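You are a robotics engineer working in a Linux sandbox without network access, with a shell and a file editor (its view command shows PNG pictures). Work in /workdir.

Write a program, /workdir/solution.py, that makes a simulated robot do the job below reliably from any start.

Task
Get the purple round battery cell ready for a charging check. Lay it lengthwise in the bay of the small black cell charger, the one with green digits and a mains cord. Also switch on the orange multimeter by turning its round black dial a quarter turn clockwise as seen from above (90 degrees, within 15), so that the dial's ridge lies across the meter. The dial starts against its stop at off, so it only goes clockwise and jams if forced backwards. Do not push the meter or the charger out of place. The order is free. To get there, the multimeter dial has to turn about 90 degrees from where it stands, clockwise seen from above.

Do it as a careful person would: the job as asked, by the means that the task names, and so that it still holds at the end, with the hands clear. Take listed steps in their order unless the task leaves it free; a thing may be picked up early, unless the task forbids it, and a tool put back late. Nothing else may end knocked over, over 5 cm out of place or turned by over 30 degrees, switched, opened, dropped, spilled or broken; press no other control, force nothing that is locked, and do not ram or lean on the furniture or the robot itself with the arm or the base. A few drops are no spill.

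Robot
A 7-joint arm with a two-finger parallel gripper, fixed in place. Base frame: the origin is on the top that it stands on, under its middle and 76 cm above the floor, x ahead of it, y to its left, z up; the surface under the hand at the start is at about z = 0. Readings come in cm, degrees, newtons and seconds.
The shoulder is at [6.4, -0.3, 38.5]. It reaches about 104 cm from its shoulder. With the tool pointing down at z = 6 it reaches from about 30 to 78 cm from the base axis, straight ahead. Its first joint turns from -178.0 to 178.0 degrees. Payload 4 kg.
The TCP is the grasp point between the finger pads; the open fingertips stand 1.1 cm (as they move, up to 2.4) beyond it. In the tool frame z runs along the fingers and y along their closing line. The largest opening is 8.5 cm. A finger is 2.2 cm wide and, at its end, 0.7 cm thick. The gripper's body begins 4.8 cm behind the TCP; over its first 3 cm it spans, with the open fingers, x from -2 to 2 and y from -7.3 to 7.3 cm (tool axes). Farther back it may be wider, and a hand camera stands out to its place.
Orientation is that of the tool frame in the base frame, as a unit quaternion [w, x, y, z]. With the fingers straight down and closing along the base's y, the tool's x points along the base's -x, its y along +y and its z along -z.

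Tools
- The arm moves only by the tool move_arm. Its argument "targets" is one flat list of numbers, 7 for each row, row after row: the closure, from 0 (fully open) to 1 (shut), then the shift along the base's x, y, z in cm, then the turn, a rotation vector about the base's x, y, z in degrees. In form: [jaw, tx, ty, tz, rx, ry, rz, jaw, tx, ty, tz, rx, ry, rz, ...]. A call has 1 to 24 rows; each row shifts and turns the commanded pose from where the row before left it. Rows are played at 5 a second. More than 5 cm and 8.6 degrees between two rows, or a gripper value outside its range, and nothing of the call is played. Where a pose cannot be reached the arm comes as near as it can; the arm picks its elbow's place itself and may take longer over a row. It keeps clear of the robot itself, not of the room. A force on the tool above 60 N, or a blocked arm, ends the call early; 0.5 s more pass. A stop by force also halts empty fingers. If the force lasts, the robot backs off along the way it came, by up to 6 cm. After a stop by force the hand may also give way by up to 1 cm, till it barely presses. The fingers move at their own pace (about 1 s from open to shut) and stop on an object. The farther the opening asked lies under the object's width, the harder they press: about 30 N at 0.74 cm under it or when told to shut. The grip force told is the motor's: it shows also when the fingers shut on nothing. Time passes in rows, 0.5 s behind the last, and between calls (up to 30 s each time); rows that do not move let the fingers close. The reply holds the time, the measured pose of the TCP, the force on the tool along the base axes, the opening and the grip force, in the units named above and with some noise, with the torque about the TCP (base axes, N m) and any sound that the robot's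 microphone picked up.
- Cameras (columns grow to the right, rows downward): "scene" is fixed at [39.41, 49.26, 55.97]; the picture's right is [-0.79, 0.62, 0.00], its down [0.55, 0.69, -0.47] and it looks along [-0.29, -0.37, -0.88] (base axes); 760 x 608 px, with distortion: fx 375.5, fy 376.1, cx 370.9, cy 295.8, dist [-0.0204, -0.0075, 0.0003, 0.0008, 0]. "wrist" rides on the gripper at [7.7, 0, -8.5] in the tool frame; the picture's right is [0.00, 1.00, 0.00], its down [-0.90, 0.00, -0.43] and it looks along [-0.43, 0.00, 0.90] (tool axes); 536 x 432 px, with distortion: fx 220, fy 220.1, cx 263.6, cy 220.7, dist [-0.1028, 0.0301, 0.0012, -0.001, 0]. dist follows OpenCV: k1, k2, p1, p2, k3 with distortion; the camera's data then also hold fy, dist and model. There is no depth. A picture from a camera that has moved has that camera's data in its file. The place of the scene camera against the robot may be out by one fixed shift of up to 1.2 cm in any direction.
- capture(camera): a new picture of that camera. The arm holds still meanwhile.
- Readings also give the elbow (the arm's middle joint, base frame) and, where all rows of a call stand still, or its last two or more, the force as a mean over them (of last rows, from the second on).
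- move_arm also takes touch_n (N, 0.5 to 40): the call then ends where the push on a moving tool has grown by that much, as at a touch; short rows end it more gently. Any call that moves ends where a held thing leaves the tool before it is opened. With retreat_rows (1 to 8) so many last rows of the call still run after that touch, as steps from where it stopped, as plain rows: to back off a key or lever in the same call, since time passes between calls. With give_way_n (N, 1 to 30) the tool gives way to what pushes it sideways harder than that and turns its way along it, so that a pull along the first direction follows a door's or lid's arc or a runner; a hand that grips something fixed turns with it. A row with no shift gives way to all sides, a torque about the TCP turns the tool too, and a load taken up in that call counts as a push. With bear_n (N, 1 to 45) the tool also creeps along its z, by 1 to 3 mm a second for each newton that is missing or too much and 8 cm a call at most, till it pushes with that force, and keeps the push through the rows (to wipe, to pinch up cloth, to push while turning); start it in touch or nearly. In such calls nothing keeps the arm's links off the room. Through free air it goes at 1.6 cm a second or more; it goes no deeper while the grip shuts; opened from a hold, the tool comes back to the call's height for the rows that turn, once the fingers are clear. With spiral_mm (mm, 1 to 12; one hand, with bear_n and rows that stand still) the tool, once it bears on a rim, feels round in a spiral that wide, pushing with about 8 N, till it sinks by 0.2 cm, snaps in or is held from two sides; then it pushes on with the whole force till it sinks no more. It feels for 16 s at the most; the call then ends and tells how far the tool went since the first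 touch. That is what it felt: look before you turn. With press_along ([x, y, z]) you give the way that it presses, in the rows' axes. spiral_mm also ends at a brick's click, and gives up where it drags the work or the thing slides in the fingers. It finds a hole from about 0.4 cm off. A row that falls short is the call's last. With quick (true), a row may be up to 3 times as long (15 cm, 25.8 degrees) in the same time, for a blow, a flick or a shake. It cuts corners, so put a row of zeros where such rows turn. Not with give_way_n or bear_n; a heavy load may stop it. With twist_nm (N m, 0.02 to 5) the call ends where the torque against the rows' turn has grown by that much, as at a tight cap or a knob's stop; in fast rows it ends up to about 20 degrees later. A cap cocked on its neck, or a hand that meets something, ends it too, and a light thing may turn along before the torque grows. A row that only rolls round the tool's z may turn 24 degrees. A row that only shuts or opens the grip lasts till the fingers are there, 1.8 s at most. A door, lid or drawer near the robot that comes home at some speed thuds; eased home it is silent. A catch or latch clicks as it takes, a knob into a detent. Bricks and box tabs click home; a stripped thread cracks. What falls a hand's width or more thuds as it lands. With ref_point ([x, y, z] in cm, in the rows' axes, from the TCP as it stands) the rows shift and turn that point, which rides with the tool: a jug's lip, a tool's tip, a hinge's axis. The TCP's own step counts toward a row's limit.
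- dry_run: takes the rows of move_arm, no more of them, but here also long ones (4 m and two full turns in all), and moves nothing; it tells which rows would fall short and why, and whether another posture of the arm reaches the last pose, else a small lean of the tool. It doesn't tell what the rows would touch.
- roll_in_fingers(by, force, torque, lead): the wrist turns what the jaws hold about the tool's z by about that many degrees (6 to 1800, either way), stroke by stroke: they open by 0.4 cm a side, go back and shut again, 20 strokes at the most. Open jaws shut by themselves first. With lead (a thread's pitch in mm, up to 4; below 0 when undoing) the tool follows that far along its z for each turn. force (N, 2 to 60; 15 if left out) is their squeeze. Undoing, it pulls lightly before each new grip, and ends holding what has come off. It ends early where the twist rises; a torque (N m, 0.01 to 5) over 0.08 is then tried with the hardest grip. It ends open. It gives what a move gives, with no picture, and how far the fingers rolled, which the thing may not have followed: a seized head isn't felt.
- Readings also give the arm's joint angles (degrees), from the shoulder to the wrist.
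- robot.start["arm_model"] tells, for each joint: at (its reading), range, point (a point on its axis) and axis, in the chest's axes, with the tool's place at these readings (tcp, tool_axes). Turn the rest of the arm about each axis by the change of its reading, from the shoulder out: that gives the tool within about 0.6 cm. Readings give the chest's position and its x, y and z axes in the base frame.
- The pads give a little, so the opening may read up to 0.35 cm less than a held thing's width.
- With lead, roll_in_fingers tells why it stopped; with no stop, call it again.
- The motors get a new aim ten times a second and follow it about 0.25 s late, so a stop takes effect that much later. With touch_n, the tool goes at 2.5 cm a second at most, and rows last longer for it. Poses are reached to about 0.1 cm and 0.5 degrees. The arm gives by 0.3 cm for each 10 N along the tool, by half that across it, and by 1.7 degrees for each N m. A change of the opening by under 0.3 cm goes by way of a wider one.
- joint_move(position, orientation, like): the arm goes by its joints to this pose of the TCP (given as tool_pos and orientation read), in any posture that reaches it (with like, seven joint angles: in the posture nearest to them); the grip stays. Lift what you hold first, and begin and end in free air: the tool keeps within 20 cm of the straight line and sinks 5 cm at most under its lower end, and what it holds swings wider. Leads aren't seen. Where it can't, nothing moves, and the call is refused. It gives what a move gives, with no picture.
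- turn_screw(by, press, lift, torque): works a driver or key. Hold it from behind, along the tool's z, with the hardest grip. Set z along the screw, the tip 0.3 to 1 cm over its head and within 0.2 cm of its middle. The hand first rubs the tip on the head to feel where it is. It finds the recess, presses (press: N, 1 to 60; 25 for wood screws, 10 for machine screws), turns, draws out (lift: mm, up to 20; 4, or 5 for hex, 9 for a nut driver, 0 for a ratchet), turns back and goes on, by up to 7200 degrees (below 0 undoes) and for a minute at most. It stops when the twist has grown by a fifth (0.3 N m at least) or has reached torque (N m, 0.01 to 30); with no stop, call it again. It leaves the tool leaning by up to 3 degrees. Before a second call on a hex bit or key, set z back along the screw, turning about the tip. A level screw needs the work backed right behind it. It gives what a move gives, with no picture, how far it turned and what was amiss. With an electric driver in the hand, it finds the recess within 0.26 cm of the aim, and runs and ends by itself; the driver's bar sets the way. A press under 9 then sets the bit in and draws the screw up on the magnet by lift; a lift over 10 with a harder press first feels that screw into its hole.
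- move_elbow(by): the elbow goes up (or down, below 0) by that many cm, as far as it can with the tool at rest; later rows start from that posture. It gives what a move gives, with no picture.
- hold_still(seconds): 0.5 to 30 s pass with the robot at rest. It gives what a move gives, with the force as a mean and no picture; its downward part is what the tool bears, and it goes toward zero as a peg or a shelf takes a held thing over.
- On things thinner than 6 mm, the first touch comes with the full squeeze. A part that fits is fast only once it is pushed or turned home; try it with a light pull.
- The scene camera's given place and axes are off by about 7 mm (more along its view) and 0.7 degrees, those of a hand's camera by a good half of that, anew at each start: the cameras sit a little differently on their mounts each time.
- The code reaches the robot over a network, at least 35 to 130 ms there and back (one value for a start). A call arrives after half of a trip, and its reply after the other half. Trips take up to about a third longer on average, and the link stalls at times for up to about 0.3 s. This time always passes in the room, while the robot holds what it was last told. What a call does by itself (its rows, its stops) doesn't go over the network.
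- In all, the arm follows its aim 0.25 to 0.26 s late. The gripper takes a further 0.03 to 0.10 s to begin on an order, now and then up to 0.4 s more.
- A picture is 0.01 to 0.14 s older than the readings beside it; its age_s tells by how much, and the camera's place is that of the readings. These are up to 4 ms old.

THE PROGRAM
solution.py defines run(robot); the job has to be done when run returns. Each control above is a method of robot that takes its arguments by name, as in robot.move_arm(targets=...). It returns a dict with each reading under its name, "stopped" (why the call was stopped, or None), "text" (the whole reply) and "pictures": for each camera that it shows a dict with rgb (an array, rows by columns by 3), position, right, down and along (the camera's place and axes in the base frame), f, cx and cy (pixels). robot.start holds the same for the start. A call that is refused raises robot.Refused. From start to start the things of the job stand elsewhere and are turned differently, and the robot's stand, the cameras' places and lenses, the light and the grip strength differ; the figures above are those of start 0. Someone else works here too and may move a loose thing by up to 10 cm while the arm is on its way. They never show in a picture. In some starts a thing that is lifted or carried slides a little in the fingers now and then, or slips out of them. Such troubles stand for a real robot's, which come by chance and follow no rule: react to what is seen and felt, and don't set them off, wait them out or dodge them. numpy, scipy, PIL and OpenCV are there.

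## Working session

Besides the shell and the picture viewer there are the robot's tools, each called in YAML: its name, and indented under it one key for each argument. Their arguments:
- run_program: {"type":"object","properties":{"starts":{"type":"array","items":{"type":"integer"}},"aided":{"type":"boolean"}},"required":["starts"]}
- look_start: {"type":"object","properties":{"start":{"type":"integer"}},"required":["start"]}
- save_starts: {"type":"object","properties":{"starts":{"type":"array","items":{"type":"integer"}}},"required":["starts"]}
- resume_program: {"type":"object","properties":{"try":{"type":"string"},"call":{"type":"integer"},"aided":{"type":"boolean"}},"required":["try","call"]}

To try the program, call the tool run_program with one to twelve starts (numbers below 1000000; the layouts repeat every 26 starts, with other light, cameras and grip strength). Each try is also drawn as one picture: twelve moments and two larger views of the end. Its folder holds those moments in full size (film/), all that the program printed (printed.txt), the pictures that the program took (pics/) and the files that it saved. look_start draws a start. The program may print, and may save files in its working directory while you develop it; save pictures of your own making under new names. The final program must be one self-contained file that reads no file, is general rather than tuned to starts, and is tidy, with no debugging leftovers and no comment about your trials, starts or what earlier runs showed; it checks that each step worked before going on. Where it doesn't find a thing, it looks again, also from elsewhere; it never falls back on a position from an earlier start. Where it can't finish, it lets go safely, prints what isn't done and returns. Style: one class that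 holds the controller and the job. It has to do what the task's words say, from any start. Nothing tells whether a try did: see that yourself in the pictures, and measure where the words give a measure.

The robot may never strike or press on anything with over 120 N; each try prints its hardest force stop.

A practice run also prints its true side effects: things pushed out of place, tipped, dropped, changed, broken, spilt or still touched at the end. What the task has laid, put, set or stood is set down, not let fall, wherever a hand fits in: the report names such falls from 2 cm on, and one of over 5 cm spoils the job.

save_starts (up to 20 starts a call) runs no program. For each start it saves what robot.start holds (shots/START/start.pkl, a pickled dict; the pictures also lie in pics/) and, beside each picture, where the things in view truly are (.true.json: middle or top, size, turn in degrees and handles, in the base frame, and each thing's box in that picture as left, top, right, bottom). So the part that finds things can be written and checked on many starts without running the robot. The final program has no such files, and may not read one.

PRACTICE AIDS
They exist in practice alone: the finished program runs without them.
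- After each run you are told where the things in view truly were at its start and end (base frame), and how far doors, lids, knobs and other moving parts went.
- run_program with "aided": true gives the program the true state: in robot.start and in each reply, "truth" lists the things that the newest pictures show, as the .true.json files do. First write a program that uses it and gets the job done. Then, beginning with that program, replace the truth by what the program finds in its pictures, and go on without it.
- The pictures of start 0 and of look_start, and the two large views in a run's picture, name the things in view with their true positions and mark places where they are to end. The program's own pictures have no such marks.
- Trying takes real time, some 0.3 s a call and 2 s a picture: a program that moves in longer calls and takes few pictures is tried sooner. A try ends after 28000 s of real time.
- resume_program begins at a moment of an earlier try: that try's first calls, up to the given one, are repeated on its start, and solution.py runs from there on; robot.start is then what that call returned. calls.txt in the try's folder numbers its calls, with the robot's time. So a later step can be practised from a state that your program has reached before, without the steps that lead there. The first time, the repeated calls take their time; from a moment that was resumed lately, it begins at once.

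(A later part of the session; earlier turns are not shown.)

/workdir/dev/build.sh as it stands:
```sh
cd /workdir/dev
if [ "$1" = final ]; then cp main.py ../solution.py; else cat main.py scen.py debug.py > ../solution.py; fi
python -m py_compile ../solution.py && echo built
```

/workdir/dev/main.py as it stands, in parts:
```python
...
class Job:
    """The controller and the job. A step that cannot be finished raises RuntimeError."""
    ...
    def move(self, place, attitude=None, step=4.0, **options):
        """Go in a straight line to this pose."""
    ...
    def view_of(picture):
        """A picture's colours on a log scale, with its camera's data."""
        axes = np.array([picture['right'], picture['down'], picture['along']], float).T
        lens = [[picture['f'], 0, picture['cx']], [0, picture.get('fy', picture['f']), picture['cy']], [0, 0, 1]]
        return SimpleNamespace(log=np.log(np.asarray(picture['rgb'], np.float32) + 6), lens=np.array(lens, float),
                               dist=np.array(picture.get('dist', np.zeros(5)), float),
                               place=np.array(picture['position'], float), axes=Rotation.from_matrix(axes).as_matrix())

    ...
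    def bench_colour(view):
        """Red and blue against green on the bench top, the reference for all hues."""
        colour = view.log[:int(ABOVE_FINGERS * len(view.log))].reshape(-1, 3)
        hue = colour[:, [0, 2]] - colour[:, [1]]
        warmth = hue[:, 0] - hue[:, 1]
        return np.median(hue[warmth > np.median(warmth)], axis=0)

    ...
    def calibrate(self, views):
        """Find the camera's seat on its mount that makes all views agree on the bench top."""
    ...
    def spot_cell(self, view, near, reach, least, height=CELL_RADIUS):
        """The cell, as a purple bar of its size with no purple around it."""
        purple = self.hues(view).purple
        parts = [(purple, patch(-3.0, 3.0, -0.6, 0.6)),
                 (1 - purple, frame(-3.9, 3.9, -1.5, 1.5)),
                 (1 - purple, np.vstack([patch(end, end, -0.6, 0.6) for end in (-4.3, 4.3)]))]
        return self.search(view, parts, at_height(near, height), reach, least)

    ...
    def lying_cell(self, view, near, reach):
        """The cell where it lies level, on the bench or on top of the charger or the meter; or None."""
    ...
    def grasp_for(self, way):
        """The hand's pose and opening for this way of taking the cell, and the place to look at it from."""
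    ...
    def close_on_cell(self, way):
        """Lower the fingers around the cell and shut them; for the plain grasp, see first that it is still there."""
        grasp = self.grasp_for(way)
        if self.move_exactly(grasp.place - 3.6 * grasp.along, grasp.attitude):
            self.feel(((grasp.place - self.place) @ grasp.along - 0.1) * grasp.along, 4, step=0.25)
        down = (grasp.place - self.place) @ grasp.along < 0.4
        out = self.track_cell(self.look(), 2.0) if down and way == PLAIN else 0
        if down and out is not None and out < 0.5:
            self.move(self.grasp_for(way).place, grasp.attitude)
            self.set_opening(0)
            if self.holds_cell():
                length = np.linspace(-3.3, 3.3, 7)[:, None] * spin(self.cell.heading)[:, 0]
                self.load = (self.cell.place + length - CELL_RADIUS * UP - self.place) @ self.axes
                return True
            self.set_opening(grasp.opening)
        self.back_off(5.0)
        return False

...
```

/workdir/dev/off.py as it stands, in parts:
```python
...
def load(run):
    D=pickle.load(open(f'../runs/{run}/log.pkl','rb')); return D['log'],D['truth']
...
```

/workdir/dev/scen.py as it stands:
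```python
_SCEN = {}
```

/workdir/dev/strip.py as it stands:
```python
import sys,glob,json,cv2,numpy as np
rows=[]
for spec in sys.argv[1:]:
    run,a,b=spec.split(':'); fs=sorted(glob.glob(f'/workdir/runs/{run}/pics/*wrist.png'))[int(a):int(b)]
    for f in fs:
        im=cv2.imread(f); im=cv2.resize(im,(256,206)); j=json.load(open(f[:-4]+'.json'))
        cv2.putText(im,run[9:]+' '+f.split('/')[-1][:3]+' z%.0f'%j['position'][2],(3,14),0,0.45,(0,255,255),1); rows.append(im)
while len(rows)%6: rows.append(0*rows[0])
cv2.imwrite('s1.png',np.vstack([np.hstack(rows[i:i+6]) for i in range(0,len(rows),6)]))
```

View /workdir/dev/s1.png

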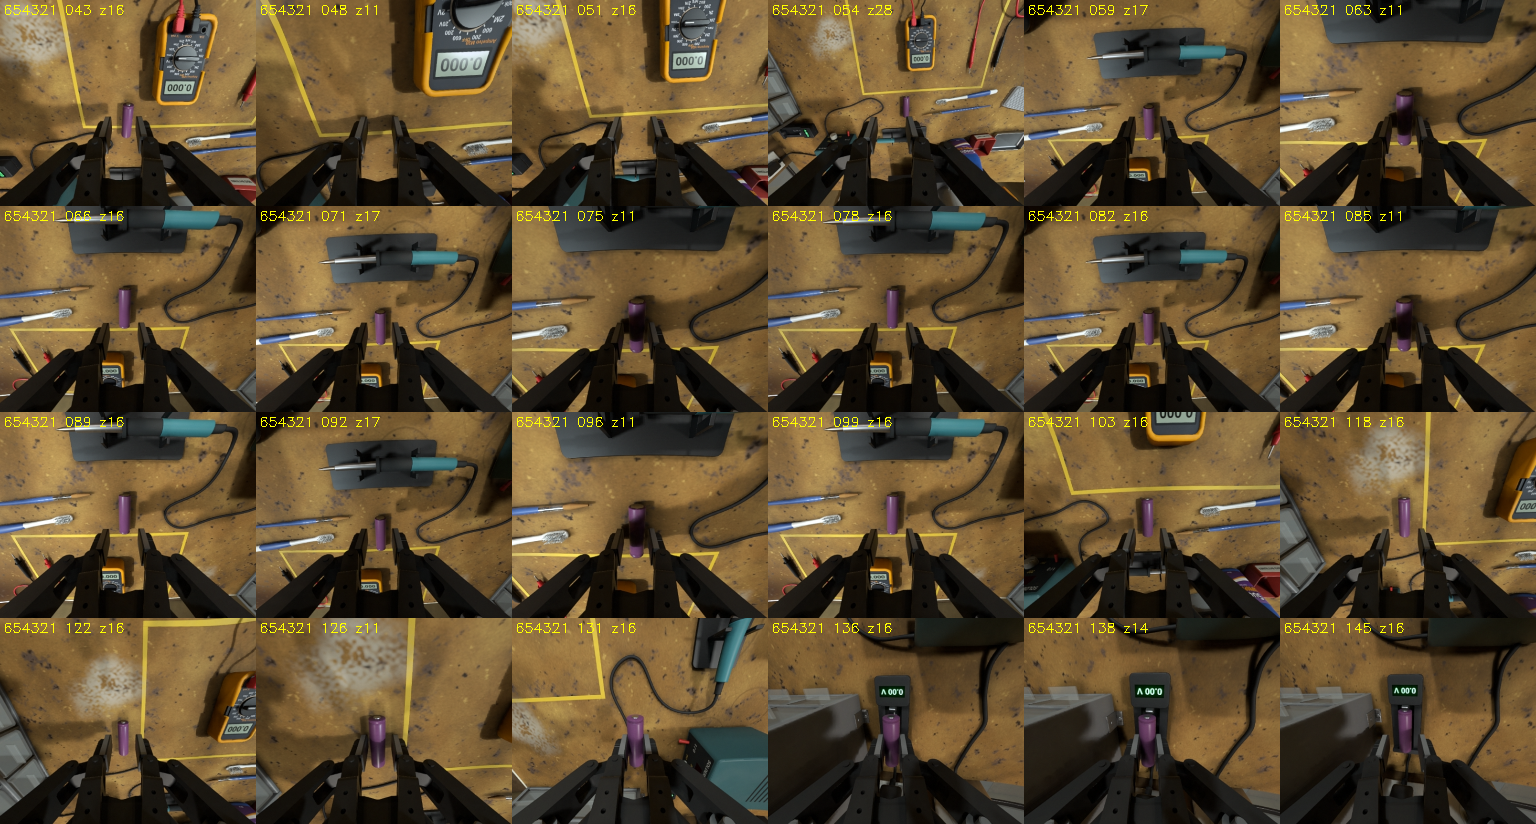

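```bash
cd /workdir/dev; cat > t9.py <<'E'
import glob,json,sys,cv2,numpy as np
from types import SimpleNamespace
import main as M
def views(run):
    out={}
    for f in sorted(glob.glob(f'/workdir/runs/{run}/pics/*wrist.png'))[1:]:
        p=json.load(open(f[:-4]+'.json')); p['rgb']=cv2.imread(f)[...,::-1]
        p.setdefault('f',p.get('fx')); out[int(f.split('/')[-1][:3])]=M.Job.view_of(p)
    return out
V=views('020_start654321'); ks=list(V)
j=M.Job.__new__(M.Job); j.meter=j.charger=j.corner=None; j.mount=np.zeros(6); j.bench=j.bench_colour(V[ks[0]])
print('calibrated',j.calibrate([V[k] for k in ks[:5]]),j.mount.round(2))
for hover,down in ((59,63),(71,75),(82,85),(92,96),(122,126)):
    r=j.spot_cell(V[hover],V[hover].place,18,0.5); c=j.lying_cell(V[hover],r.place,2)
    s=j.spot_cell(V[down],c.place,2.0,0.0); d=j.lying_cell(V[down],c.place,2.0)
    print(hover,c.place.round(2),round(c.heading,1),'| down: score %.2f'%s.score, None if d is None else (d.place.round(2),round(d.heading,1),d.contrast.round(2)))
E
python t9.py; python strip.py 020_start128:12:20 020_start77777:10:14 020_start131313:8:12 >/dev/null; python - <<'E'
import cv2
im=cv2.imread('/workdir/dev/s1.png'); cv2.imwrite('/workdir/dev/s2.png',cv2.resize(im,None,fx=.8,fy=.8,interpolation=cv2.INTER_AREA))
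E
```

```text
calibrated True [0.33 0.16 0.24 0.04 0.17 0.51]
59 [36.72 14.24  0.88] -0.2 | down: score 0.94 (array([36.02, 14.29,  0.88]), np.float64(-1.5), array([0.17, 0.27], dtype=float32))
71 [36.69 14.24  0.88] -0.7 | down: score 0.93 (array([36.03, 14.3 ,  0.88]), np.float64(-1.5), array([0.16, 0.26], dtype=float32))
82 [36.68 14.26  0.88] -0.4 | down: score 0.96 (array([36.05, 14.28,  0.88]), np.float64(-1.6), array([0.16, 0.25], dtype=float32))
92 [36.67 14.24  0.88] -0.6 | down: score 0.92 (array([36.02, 14.29,  0.88]), np.float64(-1.6), array([0.15, 0.25], dtype=float32))
122 [46.81 29.58  0.88] -1.3 | down: score 0.94 (array([46.8 , 29.57,  0.88]), np.float64(-1.4), array([0.26, 0.29], dtype=float32))
```

View /workdir/dev/s2.png

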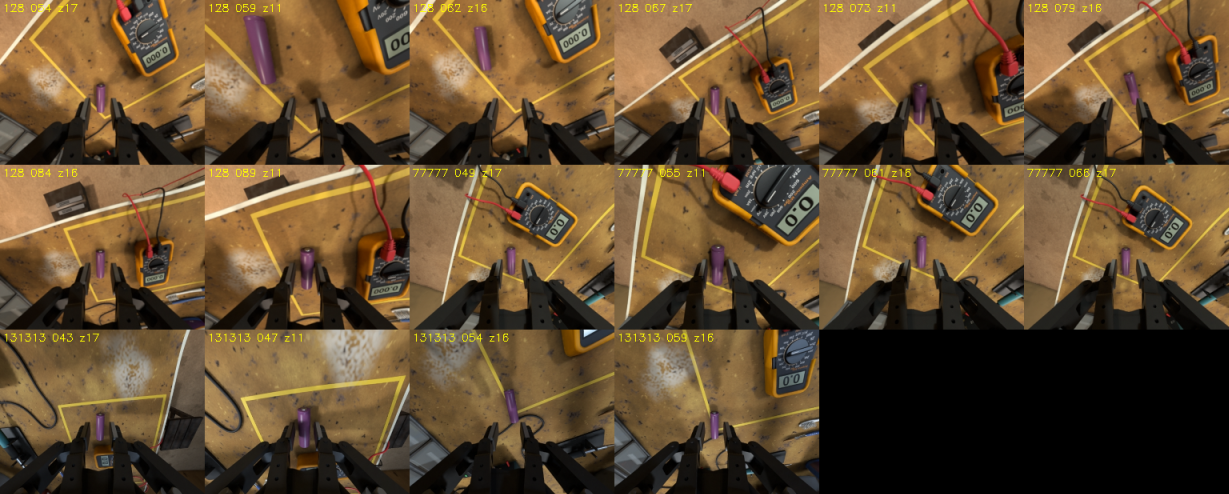

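```bash
cd /workdir/dev; cp main.py main_v3_34of34.py; python - <<'E'
s=open('main.py').read()
old="""        if down and out is not None and out < 0.5:
            self.move(self.grasp_for(way).place, grasp.attitude)
"""
new="""        if down and out is not None and out < 1.2:
            aside = (self.grasp_for(way).place - grasp.place) @ self.axes[:, 1]
            self.move(grasp.place + np.clip(aside, -0.5, 0.5) * self.axes[:, 1], grasp.attitude)
"""
assert old in s; s=s.replace(old,new)
old='''        """Lower the fingers around the cell and shut them; for the plain grasp, see first that it is still there."""
'''
new='''        """Lower the fingers around the cell and shut them; for the plain grasp, see first that it is still there.

        That look only centres the hand sideways, since the hand's shadow can hide the cell's ends.
        """
'''
assert old in s; s=s.replace(old,new)
open('main.py','w').write(s)
print([i for i,l in enumerate(s.split('\n')) if len(l)>120])
E
sh build.sh final; diff main_v3_34of34.py ../solution.py
```

```text
[]
built
714c714,717
<         """Lower the fingers around the cell and shut them; for the plain grasp, see first that it is still there."""
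---
>         """Lower the fingers around the cell and shut them; for the plain grasp, see first that it is still there.
> 
>         That look only centres the hand sideways, since the hand's shadow can hide the cell's ends.
>         """
720,721c723,725
<         if down and out is not None and out < 0.5:
<             self.move(self.grasp_for(way).place, grasp.attitude)
---
>         if down and out is not None and out < 1.2:
>             aside = (self.grasp_for(way).place - grasp.place) @ self.axes[:, 1]
>             self.move(grasp.place + np.clip(aside, -0.5, 0.5) * self.axes[:, 1], grasp.attitude)
```

run_program:
  starts: [2600,2602,2605,2608,2609,2612,2613,2616,2619,2623]
  aided: false

```text
start 2600: the program ran to its end; ended at 128 s after 69 calls; force stops 0; side effects: none; picture: runs/021_start2600/film.png
truly, at the start (base frame, cm): round cell middle [47.4, 28.2, 0.9], turned -13.0 degrees; cell charger bay top [29.5, 58.1, 1.0], turned 90.0 degrees; multimeter dial middle [52.9, 16.0, 2.9], turned to -0.0 degrees (shut 0.0, open 180.0); test probe middle [49.0, -5.0, 0.5], turned 180.0 degrees; test probe middle [49.0, 2.0, 0.5], turned -180.0 degrees; tissue scrap middle [45.7, -18.1, 0.2], its own corners [[46.7, -21.4, 0.1], [47.1, -16.7, 0.5], [44.0, -15.7, 0.1], [43.7, -19.3, 0.2]], 100% lying open; flat screwdriver middle [46.6, -24.4, 0.7], turned 115.0 degrees; paper tissue middle [52.9, -24.5, 0.2], its own corners [[60.1, -29.7, 0.0], [55.7, -17.8, 0.0], [48.3, -16.1, 0.3], [51.0, -31.1, 0.9]], 100% lying open; bright round cell middle [40.9, -23.6, 2.5], turned 70.0 degrees; toothbrush middle [38.0, 1.0, 0.8], turned 98.0 degrees; enamel wire middle [41.9, -24.2, 2.2]; card reader case lid middle [40.8, -22.5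, 1.5], turned 117.0 degrees; card reader middle [40.8, -22.5, 0.5], turned 117.0 degrees; card reader case middle [40.8, -22.5, 0.7], turned 117.0 degrees; folded bubble wrap middle [35.7, -18.6, 0.8], turned 73.0 degrees; test lead plug middle [56.7, 16.0, 2.6], turned 90.0 degrees
truly, at the end (base frame, cm): round cell middle [29.6, 58.3, 1.9], turned -90.0 degrees; cell charger bay top [29.5, 58.2, 1.0], turned 90.0 degrees; multimeter dial middle [52.9, 15.9, 2.9], turned to 89.8 degrees (shut 0.0, open 180.0); test lead plug middle [56.8, 15.9, 2.6], turned 90.0 degrees; test lead plug middle [56.7, 17.6, 2.6], turned 90.0 degrees; multimeter middle [52.0, 15.9, 1.3], turned 90.0 degrees; alcohol spray trigger middle [19.0, -3.1, 18.0], turned to -0.0 degrees (shut 0.0, open 20.0); test probe middle [49.0, 2.0, 0.5], turned 180.0 degrees; flux brush middle [33.5, 3.0, 0.5], turned 94.0 degrees; toothbrush middle [38.0, 1.0, 0.8], turned 98.0 degrees; soldering iron middle [25.0, 21.4, 2.5], turned -90.0 degrees; alcohol spray middle [19.0, 0.0, 11.2], turned 90.0 degrees; test probe middle [49.0, -5.0, 0.5], turned 180.0 degrees; soldering iron stand middle [25.0, 20.0, 1.9], turned -90.0 degrees; soldering iron cord middle [33.4, 35.5, 0.5]; soldering station switch middle [28.0, 38.6, 1.5], turned to -22.0 degrees (shut -22.0, open 22.0)
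truly, parts that move: multimeter dial turns from 0 (shut) to 180 (open) degrees: -0 at the start, -0.5 to 90 on the way, 89.8 at the end; alcohol spray trigger turns from 0 (shut) to 20 (open) degrees: -0 at the start, -0 to -0 on the way, -0 at the end; soldering station switch turns from -22 (shut) to 22 (open) degrees: -22 at the start, -22 to -22 on the way, -22 at the end; top left small parts cabinet drawer slides from 0 (shut) to 125 (open) mm: 0 at the start, 0 to 0 on the way, 0 at the end; second left small parts cabinet drawer slides from 0 (shut) to 125 (open) mm: 0 at the start, 0 to 0 on the way, 0 at the end; soldering heat dial turns from -100 (shut) to 100 (open) degrees: -100 at the start, -100 to -100 on the way, -100 at the end; top second small parts cabinet drawer slides from 0 (shut) to 125 (open) mm: 0 at the start, 0 to 0 on the way, 0 at the end; second second small parts cabinet drawer slides from 0 (shut) to 125 (open) mm: 0 at the start, 0 to 0 on the way, 0 at the end
Done: the meter is on and the cell lies in the charger.

start 2602: the program ran to its end; ended at 128 s after 70 calls; force stops 0; side effects: none; picture: runs/021_start2602/film.png
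truly, at the start (base frame, cm): round cell middle [49.2, 15.4, 0.9], turned 21.0 degrees; cell charger bay top [29.5, 48.1, 1.0], turned 90.0 degrees; multimeter dial middle [52.9, 6.0, 2.9], turned to -0.0 degrees (shut 0.0, open 180.0); test probe middle [49.0, -15.0, 0.5], turned 180.0 degrees; alcohol spray trigger middle [19.0, -13.1, 18.0], turned to -0.0 degrees (shut 0.0, open 20.0); test probe middle [49.0, -8.0, 0.5], turned -180.0 degrees; tissue scrap middle [45.7, -28.1, 0.2], its own corners [[46.7, -31.4, 0.1], [47.1, -26.7, 0.5], [44.0, -25.7, 0.1], [43.7, -29.3, 0.2]], 100% lying open; toothbrush middle [38.0, -9.0, 0.8], turned 98.0 degrees; bright round cell middle [40.9, -33.6, 2.5], turned 70.0 degrees; enamel wire middle [42.0, -34.2, 2.2]; flat screwdriver middle [46.6, -34.4, 0.7], turned 115.0 degrees; card reader case lid middle [40.8, -32.5, 1.5], turned 117.0 degrees; paper tissue middle [52.9, -34.5, 0.2], its own corners [[60.1, -39.7, 0.0], [55.7, -27.8, 0.0], [48.3, -26.1, 0.3], [51.0, -41.1, 0.9]], 100% lying open; card reader middle [40.8, -32.5, 0.5], turned 117.0 degrees; card reader case middle [40.8, -32.5, 0.7], turned 117.0 degrees; folded bubble wrap middle [35.7, -28.6, 0.8], turned 73.0 degrees
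truly, at the end (base frame, cm): round cell middle [29.5, 48.3, 1.9], turned -90.0 degrees; cell charger bay top [29.5, 48.1, 1.0], turned 90.0 degrees; multimeter dial middle [52.9, 6.1, 2.9], turned to 89.7 degrees (shut 0.0, open 180.0); test lead plug middle [56.8, 7.8, 2.6], turned 90.0 degrees; test lead plug middle [56.8, 6.1, 2.6], turned 90.0 degrees; multimeter middle [52.0, 6.1, 1.3], turned 90.0 degrees; soldering iron cord middle [33.4, 25.5, 0.5]; soldering iron middle [25.0, 11.4, 2.5], turned -90.0 degrees; top second small parts cabinet drawer middle [46.3, 50.7, 21.5], slid to 0.0 (shut 0.0, open 12.5); top left small parts cabinet drawer middle [39.4, 50.7, 21.5], slid to 0.0 (shut 0.0, open 12.5); top third small parts cabinet drawer middle [53.3, 50.7, 21.5], slid to 0.0 (shut 0.0, open 12.5); soldering iron stand middle [25.0, 10.0, 1.9], turned -90.0 degrees; second second small parts cabinet drawer middle [46.3, 50.7, 15.2], slid to 0.0 (shut 0.0, open 12.5); soldering heat dial middle [27.7, 33.5, 2.4], turned to -100.0 degrees (shut -100.0, open 100.0); second left small parts cabinet drawer middle [39.4, 50.7, 15.2], slid to 0.0 (shut 0.0, open 12.5); top right small parts cabinet drawer middle [60.2, 50.7, 21.5], slid to 0.0 (shut 0.0, open 12.5)
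truly, parts that move: multimeter dial turns from 0 (shut) to 180 (open) degrees: -0 at the start, -0 to 90.1 on the way, 89.7 at the end; alcohol spray trigger turns from 0 (shut) to 20 (open) degrees: -0 at the start, -0 to -0 on the way, -0 at the end; top second small parts cabinet drawer slides from 0 (shut) to 125 (open) mm: 0 at the start, 0 to 0 on the way, 0 at the end; top left small parts cabinet drawer slides from 0 (shut) to 125 (open) mm: 0 at the start, 0 to 0 on the way, 0 at the end; top right small parts cabinet drawer slides from 0 (shut) to 125 (open) mm: 0 at the start, 0 to 0 on the way, 0 at the end; second second small parts cabinet drawer slides from 0 (shut) to 125 (open) mm: 0 at the start, 0 to 0 on the way, 0 at the end; soldering station switch turns from -22 (shut) to 22 (open) degrees: -22 at the start, -22 to -22 on the way, -22 at the end; second left small parts cabinet drawer slides from 0 (shut) to 125 (open) mm: 0 at the start, 0 to 0 on the way, 0 at the end
Done: the meter is on and the cell lies in the charger.

start 2605: the program ran to its end; ended at 130 s after 73 calls; force stops 0; side effects: none; picture: runs/021_start2605/film.png
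truly, at the start (base frame, cm): round cell middle [42.6, 18.0, 0.9], turned -4.0 degrees; cell charger bay top [29.5, 53.1, 1.0], turned 90.0 degrees; multimeter dial middle [52.9, 11.0, 2.9], turned to -0.0 degrees (shut 0.0, open 180.0); test lead plug middle [56.8, 12.7, 2.6], turned 90.0 degrees; test lead plug middle [56.8, 11.0, 2.6], turned 90.0 degrees; multimeter middle [52.0, 11.0, 1.3], turned 90.0 degrees; soldering iron cord middle [33.5, 30.5, 0.5]; test probe middle [49.0, -3.0, 0.5], turned 180.0 degrees; top third small parts cabinet drawer middle [53.3, 55.7, 21.5], slid to 0.0 (shut 0.0, open 12.5); top second small parts cabinet drawer middle [46.3, 55.7, 21.5], slid to 0.0 (shut 0.0, open 12.5); top right small parts cabinet drawer middle [60.2, 55.7, 21.5], slid to 0.0 (shut 0.0, open 12.5); soldering iron middle [25.0, 16.4, 2.5], turned -90.0 degrees; second third small parts cabinet drawer middle [53.3, 55.7, 15.2], slid to 0.0 (shut 0.0, open 12.5); top left small parts cabinet drawer middle [39.4, 55.7, 21.5], slid to 0.0 (shut 0.0, open 12.5); second second small parts cabinet drawer middle [46.3, 55.7, 15.2], slid to 0.0 (shut 0.0, open 12.5); spare port board middle [53.3, 55.8, 13.9], turned 90.0 degrees
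truly, at the end (base frame, cm): round cell middle [29.5, 53.3, 1.9], turned -90.0 degrees; cell charger bay top [29.4, 53.2, 1.0], turned 90.0 degrees; multimeter dial middle [52.9, 10.8, 2.9], turned to 89.3 degrees (shut 0.0, open 180.0); test lead plug middle [56.7, 12.5, 2.6], turned 90.0 degrees; test lead plug middle [56.7, 10.8, 2.6], turned 90.0 degrees; multimeter middle [52.0, 10.8, 1.3], turned 90.0 degrees; soldering iron middle [25.0, 16.4, 2.5], turned -90.0 degrees; test probe middle [49.0, -3.0, 0.5], turned 180.0 degrees; alcohol spray trigger middle [19.0, -8.1, 18.0], turned to -0.0 degrees (shut 0.0, open 20.0); soldering iron cord middle [33.5, 30.5, 0.5]; flux brush middle [33.5, -2.0, 0.5], turned 94.0 degrees; soldering iron stand middle [25.0, 15.0, 1.9], turned -90.0 degrees; toothbrush middle [38.0, -4.0, 0.8], turned 98.0 degrees; alcohol spray middle [19.0, -5.0, 11.2], turned 90.0 degrees; test probe middle [49.0, -10.0, 0.5], turned 180.0 degrees; top second small parts cabinet drawer middle [46.3, 55.7, 21.5], slid to 0.0 (shut 0.0, open 12.5)
truly, parts that move: multimeter dial turns from 0 (shut) to 180 (open) degrees: -0 at the start, -0.6 to 89.3 on the way, 89.3 at the end; top third small parts cabinet drawer slides from 0 (shut) to 125 (open) mm: 0 at the start, 0 to 0 on the way, 0 at the end; top second small parts cabinet drawer slides from 0 (shut) to 125 (open) mm: 0 at the start, 0 to 0 on the way, 0 at the end; top right small parts cabinet drawer slides from 0 (shut) to 125 (open) mm: 0 at the start, 0 to 0 on the way, 0 at the end; second third small parts cabinet drawer slides from 0 (shut) to 125 (open) mm: 0 at the start, 0 to 0 on the way, 0 at the end; top left small parts cabinet drawer slides from 0 (shut) to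 125 (open) mm: 0 at the start, 0 to 0 on the way, 0 at the end; second second small parts cabinet drawer slides from 0 (shut) to 125 (open) mm: 0 at the start, 0 to 0 on the way, 0 at the end; second right small parts cabinet drawer slides from 0 (shut) to 125 (open) mm: 0 at the start, 0 to 0 on the way, 0 at the end
Done: the meter is on and the cell lies in the charger.

start 2608: the program ran to its end; ended at 136 s after 78 calls; force stops 0; side effects: none; picture: runs/021_start2608/film.png
truly, at the start (base frame, cm): round cell middle [63.4, 20.3, 0.9], turned -73.0 degrees; cell charger bay top [29.5, 48.1, 1.0], turned 90.0 degrees; multimeter dial middle [52.9, 6.0, 2.9], turned to -0.0 degrees (shut 0.0, open 180.0); top left small parts cabinet drawer middle [39.4, 50.7, 21.5], slid to 0.0 (shut 0.0, open 12.5); second left small parts cabinet drawer middle [39.4, 50.7, 15.2], slid to 0.0 (shut 0.0, open 12.5); top second small parts cabinet drawer middle [46.3, 50.7, 21.5], slid to 0.0 (shut 0.0, open 12.5); third left small parts cabinet drawer middle [39.4, 50.7, 8.9], slid to 0.0 (shut 0.0, open 12.5); second second small parts cabinet drawer middle [46.3, 50.7, 15.2], slid to 0.0 (shut 0.0, open 12.5); cell charger plug middle [29.5, 58.8, 7.0], turned 0.0 degrees; cell charger sprung contact middle [29.5, 44.8, 2.0], slid to -0.0 (shut 0.0, open 0.4); soldering station plug middle [18.0, 58.8, 7.0], turned 0.0 degrees; soldering station middle [21.0, 32.0, 4.0], turned 90.0 degrees; cell charger middle [29.5, 46.5, 1.3], turned 0.0 degrees; soldering heat dial middle [27.7, 33.5, 2.4], turned to -100.0 degrees (shut -100.0, open 100.0); top third small parts cabinet drawer middle [53.3, 50.7, 21.5], slid to 0.0 (shut 0.0, open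 12.5); third second small parts cabinet drawer middle [46.3, 50.7, 8.9], slid to 0.0 (shut 0.0, open 12.5)
truly, at the end (base frame, cm): round cell middle [29.2, 48.3, 1.9], turned -91.0 degrees; cell charger bay top [29.2, 48.2, 1.0], turned 89.0 degrees; multimeter dial middle [52.8, 6.0, 2.9], turned to 90.2 degrees (shut 0.0, open 180.0); test lead plug middle [56.7, 7.7, 2.6], turned 90.0 degrees; test lead plug middle [56.7, 6.0, 2.6], turned 90.0 degrees; multimeter middle [51.9, 6.0, 1.3], turned 90.0 degrees; soldering iron cord middle [33.4, 25.5, 0.5]; soldering iron middle [25.0, 11.4, 2.5], turned -90.0 degrees; top second small parts cabinet drawer middle [46.3, 50.7, 21.5], slid to 0.0 (shut 0.0, open 12.5); top left small parts cabinet drawer middle [39.4, 50.7, 21.5], slid to 0.0 (shut 0.0, open 12.5); top third small parts cabinet drawer middle [53.3, 50.7, 21.5], slid to 0.0 (shut 0.0, open 12.5); soldering iron stand middle [25.0, 10.0, 1.9], turned -90.0 degrees; second second small parts cabinet drawer middle [46.3, 50.7, 15.2], slid to 0.0 (shut 0.0, open 12.5); soldering heat dial middle [27.7, 33.5, 2.4], turned to -100.0 degrees (shut -100.0, open 100.0); second left small parts cabinet drawer middle [39.4, 50.7, 15.2], slid to 0.0 (shut 0.0, open 12.5); top right small parts cabinet drawer middle [60.2, 50.7, 21.5], slid to 0.0 (shut 0.0, open 12.5)
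truly, parts that move: multimeter dial turns from 0 (shut) to 180 (open) degrees: -0 at the start, -0 to 90.2 on the way, 90.2 at the end; top left small parts cabinet drawer slides from 0 (shut) to 125 (open) mm: 0 at the start, 0 to 0 on the way, 0 at the end; second left small parts cabinet drawer slides from 0 (shut) to 125 (open) mm: 0 at the start, 0 to 0 on the way, 0 at the end; top second small parts cabinet drawer slides from 0 (shut) to 125 (open) mm: 0 at the start, 0 to 0 on the way, 0 at the end; third left small parts cabinet drawer slides from 0 (shut) to 125 (open) mm: 0 at the start, 0 to 0 on the way, 0 at the end; second second small parts cabinet drawer slides from 0 (shut) to 125 (open) mm: 0 at the start, 0 to 0 on the way, 0 at the end; cell charger sprung contact slides from 0 (shut) to 4 (open) mm: -0 at the start, -0 to 1.9 on the way, 1.8 at the end; soldering heat dial turns from -100 (shut) to 100 (open) degrees: -100 at the start, -100 to -100 on the way, -100 at the end
Done: the meter is on and the cell lies in the charger.

start 2609: the program ran to its end; ended at 187 s after 96 calls; force stops 0; side effects: none; picture: runs/021_start2609/film.png
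truly, at the start (base frame, cm): round cell middle [53.2, 19.8, 0.9], turned -164.0 degrees; cell charger bay top [29.5, 53.1, 1.0], turned 90.0 degrees; multimeter dial middle [52.9, 11.0, 2.9], turned to -0.0 degrees (shut 0.0, open 180.0); test lead plug middle [56.7, 11.0, 2.6], turned 90.0 degrees; test lead plug middle [56.7, 12.7, 2.6], turned 90.0 degrees; multimeter middle [52.0, 11.0, 1.3], turned 90.0 degrees; alcohol spray trigger middle [19.0, -8.1, 18.0], turned to -0.0 degrees (shut 0.0, open 20.0); test probe middle [49.0, -3.0, 0.5], turned -180.0 degrees; toothbrush middle [38.0, -4.0, 0.8], turned 98.0 degrees; test probe middle [49.0, -10.0, 0.5], turned 180.0 degrees; flux brush middle [33.5, -2.0, 0.5], turned 94.0 degrees; alcohol spray middle [19.0, -5.0, 11.2], turned 90.0 degrees; soldering iron middle [25.0, 16.4, 2.5], turned -90.0 degrees
truly, at the end (base frame, cm): round cell middle [29.5, 53.3, 1.9], turned -90.0 degrees; cell charger bay top [29.4, 53.2, 1.0], turned 90.0 degrees; multimeter dial middle [52.9, 11.2, 2.9], turned to 90.0 degrees (shut 0.0, open 180.0); test lead plug middle [56.7, 12.9, 2.6], turned 90.0 degrees; test lead plug middle [56.7, 11.2, 2.6], turned 90.0 degrees; multimeter middle [52.0, 11.2, 1.3], turned 90.0 degrees; soldering iron middle [25.0, 16.4, 2.5], turned -90.0 degrees; test probe middle [49.0, -3.0, 0.5], turned 180.0 degrees; alcohol spray trigger middle [19.0, -8.1, 18.0], turned to -0.0 degrees (shut 0.0, open 20.0); soldering iron cord middle [33.4, 30.5, 0.5]; flux brush middle [33.5, -2.0, 0.5], turned 94.0 degrees; soldering iron stand middle [25.0, 15.0, 1.9], turned -90.0 degrees; toothbrush middle [38.0, -4.0, 0.8], turned 98.0 degrees; alcohol spray middle [19.0, -5.0, 11.2],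 turned 90.0 degrees; test probe middle [49.0, -10.0, 0.5], turned 180.0 degrees; top second small parts cabinet drawer middle [46.3, 55.7, 21.5], slid to 0.0 (shut 0.0, open 12.5)
truly, parts that move: multimeter dial turns from 0 (shut) to 180 (open) degrees: -0 at the start, -0 to 90.1 on the way, 90 at the end; alcohol spray trigger turns from 0 (shut) to 20 (open) degrees: -0 at the start, -0 to -0 on the way, -0 at the end; top second small parts cabinet drawer slides from 0 (shut) to 125 (open) mm: 0 at the start, 0 to 0 on the way, 0 at the end; top left small parts cabinet drawer slides from 0 (shut) to 125 (open) mm: 0 at the start, 0 to 0 on the way, 0 at the end; soldering station switch turns from -22 (shut) to 22 (open) degrees: -22 at the start, -22 to -22 on the way, -22 at the end; second left small parts cabinet drawer slides from 0 (shut) to 125 (open) mm: 0 at the start, 0 to 0 on the way, 0 at the end; soldering heat dial turns from -100 (shut) to 100 (open) degrees: -100 at the start, -100 to -100 on the way, -100 at the end; second second small parts cabinet drawer slides from 0 (shut) to 125 (open) mm: 0 at the start, 0 to 0 on the way, 0 at the end
Done: the meter is on and the cell lies in the charger.

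start 2612: the program ran to its end; ended at 127 s after 71 calls; force stops 0; side effects: none; picture: runs/021_start2612/film.png
truly, at the start (base frame, cm): round cell middle [50.4, 13.1, 0.9], turned 48.0 degrees; cell charger bay top [29.5, 63.1, 1.0], turned 90.0 degrees; multimeter dial middle [52.9, 21.0, 2.9], turned to -0.0 degrees (shut 0.0, open 180.0); test lead plug middle [56.7, 22.7, 2.6], turned 90.0 degrees; test lead plug middle [56.7, 21.0, 2.6], turned 90.0 degrees; multimeter middle [52.0, 21.0, 1.3], turned 90.0 degrees; soldering iron cord middle [33.4, 40.5, 0.5]; soldering iron middle [25.0, 26.4, 2.5], turned -90.0 degrees; top second small parts cabinet drawer middle [46.3, 65.7, 21.5], slid to 0.0 (shut 0.0, open 12.5); top left small parts cabinet drawer middle [39.3, 65.7, 21.5], slid to 0.0 (shut 0.0, open 12.5); soldering station switch middle [28.0, 43.6, 1.5], turned to -22.0 degrees (shut -22.0, open 22.0); top third small parts cabinet drawer middle [53.2, 65.7, 21.5], slid to 0.0 (shut 0.0, open 12.5); soldering iron stand middle [25.0, 25.0, 1.9], turned -90.0 degrees; soldering heat dial middle [27.7, 48.5, 2.4], turned to -100.0 degrees (shut -100.0, open 100.0); second second small parts cabinet drawer middle [46.3, 65.7, 15.2], slid to 0.0 (shut 0.0, open 12.5); second left small parts cabinet drawer middle [39.3, 65.7, 15.2], slid to 0.0 (shut 0.0, open 12.5)
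truly, at the end (base frame, cm): round cell middle [29.5, 63.3, 1.9], turned -90.0 degrees; cell charger bay top [29.4, 63.2, 1.0], turned 90.0 degrees; multimeter dial middle [52.8, 21.2, 2.9], turned to 90.0 degrees (shut 0.0, open 180.0); alcohol spray trigger middle [19.0, 1.9, 18.0], turned to -0.0 degrees (shut 0.0, open 20.0); test lead plug middle [56.7, 21.3, 2.6], turned 90.0 degrees; test lead plug middle [56.7, 23.0, 2.6], turned 90.0 degrees; multimeter middle [51.9, 21.2, 1.3], turned 90.0 degrees; test probe middle [49.0, 7.0, 0.5], turned 180.0 degrees; toothbrush middle [38.0, 6.0, 0.8], turned 98.0 degrees; flux brush middle [33.5, 8.0, 0.5], turned 94.0 degrees; test probe middle [49.0, 0.0, 0.5], turned 180.0 degrees; alcohol spray middle [19.0, 5.0, 11.2], turned 90.0 degrees; soldering iron middle [25.0, 26.4, 2.5], turned -90.0 degrees; soldering iron stand middle [25.0, 25.0, 1.9], turned -90.0 degrees; test lead middle [63.5, 8.7, -4.7]; soldering iron cord middle [33.4, 40.5, 0.5]
truly, parts that move: multimeter dial turns from 0 (shut) to 180 (open) degrees: -0 at the start, -0.3 to 90.5 on the way, 90 at the end; top second small parts cabinet drawer slides from 0 (shut) to 125 (open) mm: 0 at the start, 0 to 0 on the way, 0 at the end; top left small parts cabinet drawer slides from 0 (shut) to 125 (open) mm: 0 at the start, 0 to 0 on the way, 0 at the end; soldering station switch turns from -22 (shut) to 22 (open) degrees: -22 at the start, -22 to -22 on the way, -22 at the end; top third small parts cabinet drawer slides from 0 (shut) to 125 (open) mm: 0 at the start, 0 to 0 on the way, 0 at the end; soldering heat dial turns from -100 (shut) to 100 (open) degrees: -100 at the start, -100 to -100 on the way, -100 at the end; second second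 small parts cabinet drawer slides from 0 (shut) to 125 (open) mm: 0 at the start, 0 to 0 on the way, 0 at the end; second left small parts cabinet drawer slides from 0 (shut) to 125 (open) mm: 0 at the start, 0 to 0 on the way, 0 at the end
Done: the meter is on and the cell lies in the charger.

start 2613: the program ran to its end; ended at 152 s after 82 calls; force stops 0; side effects: none; picture: runs/021_start2613/film.png
truly, at the start (base frame, cm): round cell middle [48.9, 20.7, 0.9], turned 83.0 degrees; cell charger bay top [29.5, 53.1, 1.0], turned 90.0 degrees; multimeter dial middle [52.9, 11.0, 2.9], turned to -0.0 degrees (shut 0.0, open 180.0); top left small parts cabinet drawer middle [39.4, 55.7, 21.5], slid to 0.0 (shut 0.0, open 12.5); soldering station middle [21.0, 37.0, 4.0], turned 90.0 degrees; second left small parts cabinet drawer middle [39.4, 55.7, 15.2], slid to 0.0 (shut 0.0, open 12.5); soldering station plug middle [18.0, 63.8, 7.0], turned 0.0 degrees; soldering heat dial middle [27.7, 38.5, 2.4], turned to -100.0 degrees (shut -100.0, open 100.0); soldering station cord middle [17.3, 53.7, 0.7]; top second small parts cabinet drawer middle [46.3, 55.7, 21.5], slid to 0.0 (shut 0.0, open 12.5); cell charger sprung contact middle [29.5, 49.7, 2.0], slid to -0.0 (shut 0.0, open 0.4); cell charger plug middle [29.5, 63.8, 7.0], turned 0.0 degrees; soldering station switch middle [28.0, 33.6, 1.5], turned to -22.0 degrees (shut -22.0, open 22.0); third left small parts cabinet drawer middle [39.4, 55.7, 8.9], slid to 0.0 (shut 0.0, open 12.5); cell charger middle [29.5, 51.5, 1.3], turned 0.0 degrees; second second small parts cabinet drawer middle [46.3, 55.7, 15.2], slid to 0.0 (shut 0.0, open 12.5)
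truly, at the end (base frame, cm): round cell middle [29.5, 53.2, 1.9], turned -90.0 degrees; cell charger bay top [29.5, 53.1, 1.0], turned 90.0 degrees; multimeter dial middle [52.9, 11.2, 2.9], turned to 90.3 degrees (shut 0.0, open 180.0); test lead plug middle [56.7, 12.9, 2.6], turned 90.0 degrees; test lead plug middle [56.7, 11.2, 2.6], turned 90.0 degrees; multimeter middle [52.0, 11.2, 1.3], turned 90.0 degrees; soldering iron middle [25.0, 16.4, 2.5], turned -90.0 degrees; alcohol spray trigger middle [19.0, -8.1, 18.0], turned to -0.0 degrees (shut 0.0, open 20.0); test probe middle [49.0, -3.0, 0.5], turned 180.0 degrees; soldering iron cord middle [33.5, 30.5, 0.5]; flux brush middle [33.5, -2.0, 0.5], turned 94.0 degrees; soldering iron stand middle [25.0, 15.0, 1.9], turned -90.0 degrees; toothbrush middle [38.0, -4.0, 0.8], turned 98.0 degrees; soldering station switch middle [28.0, 33.6, 1.5], turned to -22.0 degrees (shut -22.0, open 22.0); alcohol spray middle [19.0, -5.0, 11.2], turned 90.0 degrees; test probe middle [49.0, -10.0, 0.5], turned 180.0 degrees
truly, parts that move: multimeter dial turns from 0 (shut) to 180 (open) degrees: -0 at the start, -0.1 to 90.3 on the way, 90.3 at the end; top left small parts cabinet drawer slides from 0 (shut) to 125 (open) mm: 0 at the start, 0 to 0 on the way, 0 at the end; second left small parts cabinet drawer slides from 0 (shut) to 125 (open) mm: 0 at the start, 0 to 0 on the way, 0 at the end; soldering heat dial turns from -100 (shut) to 100 (open) degrees: -100 at the start, -100 to -100 on the way, -100 at the end; top second small parts cabinet drawer slides from 0 (shut) to 125 (open) mm: 0 at the start, 0 to 0 on the way, 0 at the end; cell charger sprung contact slides from 0 (shut) to 4 (open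) mm: -0 at the start, -0 to 1.9 on the way, 1.8 at the end; soldering station switch turns from -22 (shut) to 22 (open) degrees: -22 at the start, -22 to -22 on the way, -22 at the end; third left small parts cabinet drawer slides from 0 (shut) to 125 (open) mm: 0 at the start, 0 to 0 on the way, 0 at the end
Done: the meter is on and the cell lies in the charger.

start 2616: the program ran to its end; ended at 155 s after 85 calls; force stops 0; side effects: none; picture: runs/021_start2616/film.png
truly, at the start (base frame, cm): round cell middle [62.7, 26.7, 0.9], turned 87.0 degrees; cell charger bay top [29.5, 53.1, 1.0], turned 90.0 degrees; multimeter dial middle [52.9, 11.0, 2.9], turned to -0.0 degrees (shut 0.0, open 180.0); top left small parts cabinet drawer middle [39.4, 55.7, 21.5], slid to 0.0 (shut 0.0, open 12.5); second left small parts cabinet drawer middle [39.4, 55.7, 15.2], slid to 0.0 (shut 0.0, open 12.5); soldering station middle [21.0, 37.0, 4.0], turned 90.0 degrees; top second small parts cabinet drawer middle [46.3, 55.7, 21.5], slid to 0.0 (shut 0.0, open 12.5); soldering station plug middle [18.0, 63.8, 7.0], turned 0.0 degrees; soldering heat dial middle [27.7, 38.5, 2.4], turned to -100.0 degrees (shut -100.0, open 100.0); third left small parts cabinet drawer middle [39.4, 55.7, 8.9], slid to 0.0 (shut 0.0, open 12.5); cell charger plug middle [29.5, 63.8, 7.0], turned 0.0 degrees; second second small parts cabinet drawer middle [46.3, 55.7, 15.2], slid to 0.0 (shut 0.0, open 12.5); soldering station cord middle [17.3, 53.7, 0.7]; cell charger middle [29.5, 51.5, 1.3], turned 0.0 degrees; top third small parts cabinet drawer middle [53.3, 55.7, 21.5], slid to 0.0 (shut 0.0, open 12.5); cell charger cord middle [29.4, 60.9, 1.3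]
truly, at the end (base frame, cm): round cell middle [29.5, 53.3, 1.9], turned -90.0 degrees; cell charger bay top [29.4, 53.2, 1.0], turned 90.0 degrees; multimeter dial middle [52.9, 11.0, 2.9], turned to 90.0 degrees (shut 0.0, open 180.0); test lead plug middle [56.7, 12.7, 2.6], turned 90.0 degrees; test lead plug middle [56.7, 11.0, 2.6], turned 90.0 degrees; multimeter middle [52.0, 11.0, 1.3], turned 90.0 degrees; soldering iron middle [25.0, 16.4, 2.5], turned -90.0 degrees; alcohol spray trigger middle [19.0, -8.1, 18.0], turned to -0.0 degrees (shut 0.0, open 20.0); test probe middle [49.0, -3.0, 0.5], turned 180.0 degrees; soldering iron cord middle [33.4, 30.5, 0.5]; flux brush middle [33.5, -2.0, 0.5], turned 94.0 degrees; soldering iron stand middle [25.0, 15.0, 1.9], turned -90.0 degrees; toothbrush middle [38.0, -4.0, 0.8], turned 98.0 degrees; alcohol spray middle [19.0, -5.0, 11.2], turned 90.0 degrees; test probe middle [49.0, -10.0, 0.5], turned 180.0 degrees; top second small parts cabinet drawer middle [46.3, 55.7, 21.5], slid to 0.0 (shut 0.0, open 12.5)
truly, parts that move: multimeter dial turns from 0 (shut) to 180 (open) degrees: -0 at the start, -0.2 to 90 on the way, 90 at the end; top left small parts cabinet drawer slides from 0 (shut) to 125 (open) mm: 0 at the start, 0 to 0 on the way, 0 at the end; second left small parts cabinet drawer slides from 0 (shut) to 125 (open) mm: 0 at the start, 0 to 0 on the way, 0 at the end; top second small parts cabinet drawer slides from 0 (shut) to 125 (open) mm: 0 at the start, 0 to 0 on the way, 0 at the end; soldering heat dial turns from -100 (shut) to 100 (open) degrees: -100 at the start, -100 to -100 on the way, -100 at the end; third left small parts cabinet drawer slides from 0 (shut) to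 125 (open) mm: 0 at the start, 0 to 0 on the way, 0 at the end; second second small parts cabinet drawer slides from 0 (shut) to 125 (open) mm: 0 at the start, 0 to 0 on the way, 0 at the end; top third small parts cabinet drawer slides from 0 (shut) to 125 (open) mm: 0 at the start, 0 to 0 on the way, 0 at the end
Done: the meter is on and the cell lies in the charger.

start 2619: the program ran to its end; ended at 124 s after 71 calls; force stops 0; side effects: none; picture: runs/021_start2619/film.png
truly, at the start (base frame, cm): round cell middle [60.1, 19.5, 0.9], turned -11.0 degrees; cell charger bay top [29.5, 48.1, 1.0], turned 90.0 degrees; multimeter dial middle [52.9, 6.0, 2.9], turned to -0.0 degrees (shut 0.0, open 180.0); test lead plug middle [56.7, 6.0, 2.6], turned 90.0 degrees; test lead plug middle [56.7, 7.7, 2.6], turned 90.0 degrees; multimeter middle [52.0, 6.0, 1.3], turned 90.0 degrees; test probe middle [49.0, -8.0, 0.5], turned -180.0 degrees; test probe middle [49.0, -15.0, 0.5], turned 180.0 degrees; toothbrush middle [38.0, -9.0, 0.8], turned 98.0 degrees; flux brush middle [33.5, -7.0, 0.5], turned 94.0 degrees; test lead middle [63.4, -6.3, -4.6]; alcohol spray trigger middle [19.0, -13.1, 18.0], turned to -0.0 degrees (shut 0.0, open 20.0); alcohol spray middle [19.0, -10.0, 11.2], turned 90.0 degrees; tissue scrap middle [45.7, -28.1, 0.2], its own corners [[46.7, -31.4, 0.1], [47.1, -26.7, 0.5], [44.0, -25.7, 0.1], [43.7, -29.3, 0.2]], 100% lying open; soldering iron middle [25.0, 11.4, 2.5], turned -90.0 degrees; soldering iron stand middle [25.0, 10.0, 1.9], turned -90.0 degrees
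truly, at the end (base frame, cm): round cell middle [29.4, 48.3, 1.9], turned -91.0 degrees; cell charger bay top [29.3, 48.2, 1.0], turned 89.0 degrees; multimeter dial middle [52.9, 6.1, 2.9], turned to 90.1 degrees (shut 0.0, open 180.0); test lead plug middle [56.7, 7.8, 2.6], turned 90.0 degrees; test lead plug middle [56.7, 6.1, 2.6], turned 90.0 degrees; multimeter middle [52.0, 6.1, 1.3], turned 90.0 degrees; soldering iron cord middle [33.4, 25.5, 0.5]; soldering iron middle [25.0, 11.4, 2.5], turned -90.0 degrees; top second small parts cabinet drawer middle [46.3, 50.7, 21.5], slid to 0.0 (shut 0.0, open 12.5); top left small parts cabinet drawer middle [39.4, 50.7, 21.5], slid to 0.0 (shut 0.0, open 12.5); top third small parts cabinet drawer middle [53.3, 50.7, 21.5], slid to 0.0 (shut 0.0, open 12.5); soldering station switch middle [28.0, 28.6, 1.5], turned to -22.0 degrees (shut -22.0, open 22.0); soldering iron stand middle [25.0, 10.0, 1.9], turned -90.0 degrees; second second small parts cabinet drawer middle [46.3, 50.7, 15.2], slid to 0.0 (shut 0.0, open 12.5); soldering heat dial middle [27.7, 33.5, 2.4], turned to -100.0 degrees (shut -100.0, open 100.0); second left small parts cabinet drawer middle [39.4, 50.7, 15.2], slid to 0.0 (shut 0.0, open 12.5)
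truly, parts that move: multimeter dial turns from 0 (shut) to 180 (open) degrees: -0 at the start, -0 to 90.1 on the way, 90.1 at the end; alcohol spray trigger turns from 0 (shut) to 20 (open) degrees: -0 at the start, -0 to -0 on the way, -0 at the end; top second small parts cabinet drawer slides from 0 (shut) to 125 (open) mm: 0 at the start, 0 to 0 on the way, 0 at the end; top left small parts cabinet drawer slides from 0 (shut) to 125 (open) mm: 0 at the start, 0 to 0 on the way, 0 at the end; top third small parts cabinet drawer slides from 0 (shut) to 125 (open) mm: 0 at the start, 0 to 0 on the way, 0 at the end; soldering station switch turns from -22 (shut) to 22 (open) degrees: -22 at the start, -22 to -22 on the way, -22 at the end; soldering heat dial turns from -100 (shut) to 100 (open) degrees: -100 at the start, -100 to -100 on the way, -100 at the end; second second small parts cabinet drawer slides from 0 (shut) to 125 (open) mm: 0 at the start, 0 to 0 on the way, 0 at the end
Done: the meter is on and the cell lies in the charger.

start 2623: the program ran to its end; ended at 148 s after 83 calls; force stops 0; side effects: none; picture: runs/021_start2623/film.png
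truly, at the start (base frame, cm): round cell middle [45.2, 3.1, 0.9], turned 45.0 degrees; cell charger bay top [29.5, 53.1, 1.0], turned 90.0 degrees; multimeter dial middle [52.9, 11.0, 2.9], turned to -0.0 degrees (shut 0.0, open 180.0); top second small parts cabinet drawer middle [46.3, 55.7, 21.5], slid to 0.0 (shut 0.0, open 12.5); top third small parts cabinet drawer middle [53.3, 55.7, 21.5], slid to 0.0 (shut 0.0, open 12.5); test lead plug middle [56.7, 12.7, 2.6], turned 90.0 degrees; top left small parts cabinet drawer middle [39.4, 55.7, 21.5], slid to 0.0 (shut 0.0, open 12.5); test lead plug middle [56.7, 11.0, 2.6], turned 90.0 degrees; top right small parts cabinet drawer middle [60.2, 55.7, 21.5], slid to 0.0 (shut 0.0, open 12.5); multimeter middle [52.0, 11.0, 1.3], turned 90.0 degrees; second second small parts cabinet drawer middle [46.3, 55.7, 15.2], slid to 0.0 (shut 0.0, open 12.5); second third small parts cabinet drawer middle [53.3, 55.7, 15.2], slid to 0.0 (shut 0.0, open 12.5); second left small parts cabinet drawer middle [39.4, 55.7, 15.2], slid to 0.0 (shut 0.0, open 12.5); soldering iron cord middle [33.4, 30.5, 0.5]; second right small parts cabinet drawer middle [60.2, 55.7, 15.2], slid to 0.0 (shut 0.0, open 12.5); soldering station switch middle [28.0, 33.6, 1.5], turned to -22.0 degrees (shut -22.0, open 22.0)
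truly, at the end (base frame, cm): round cell middle [29.3, 53.2, 1.9], turned -90.0 degrees; cell charger bay top [29.4, 53.1, 1.0], turned 90.0 degrees; multimeter dial middle [52.9, 11.0, 2.9], turned to 90.5 degrees (shut 0.0, open 180.0); test lead plug middle [56.7, 12.7, 2.6], turned 90.0 degrees; test lead plug middle [56.8, 11.0, 2.6], turned 90.0 degrees; multimeter middle [52.0, 11.0, 1.3], turned 90.0 degrees; soldering iron middle [25.0, 16.4, 2.5], turned -90.0 degrees; alcohol spray trigger middle [19.0, -8.1, 18.0], turned to -0.0 degrees (shut 0.0, open 20.0); test probe middle [49.0, -3.0, 0.5], turned -180.0 degrees; soldering iron cord middle [33.4, 30.5, 0.5]; flux brush middle [33.5, -2.0, 0.5], turned 94.0 degrees; soldering iron stand middle [25.0, 15.0, 1.9], turned -90.0 degrees; toothbrush middle [38.0, -4.0, 0.8], turned 98.0 degrees; alcohol spray middle [19.0, -5.0, 11.2], turned 90.0 degrees; test probe middle [49.0, -10.0, 0.5], turned 180.0 degrees; top second small parts cabinet drawer middle [46.3, 55.7, 21.5], slid to 0.0 (shut 0.0, open 12.5)
truly, parts that move: multimeter dial turns from 0 (shut) to 180 (open) degrees: -0 at the start, -0.9 to 90.5 on the way, 90.5 at the end; top second small parts cabinet drawer slides from 0 (shut) to 125 (open) mm: 0 at the start, 0 to 0 on the way, 0 at the end; top third small parts cabinet drawer slides from 0 (shut) to 125 (open) mm: 0 at the start, 0 to 0 on the way, 0 at the end; top left small parts cabinet drawer slides from 0 (shut) to 125 (open) mm: 0 at the start, 0 to 0 on the way, 0 at the end; top right small parts cabinet drawer slides from 0 (shut) to 125 (open) mm: 0 at the start, 0 to 0 on the way, 0 at the end; second second small parts cabinet drawer slides from 0 (shut)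 to 125 (open) mm: 0 at the start, 0 to 0 on the way, 0 at the end; second third small parts cabinet drawer slides from 0 (shut) to 125 (open) mm: 0 at the start, 0 to 0 on the way, 0 at the end; second left small parts cabinet drawer slides from 0 (shut) to 125 (open) mm: 0 at the start, 0 to 0 on the way, 0 at the end
Done: the meter is on and the cell lies in the charger.
```

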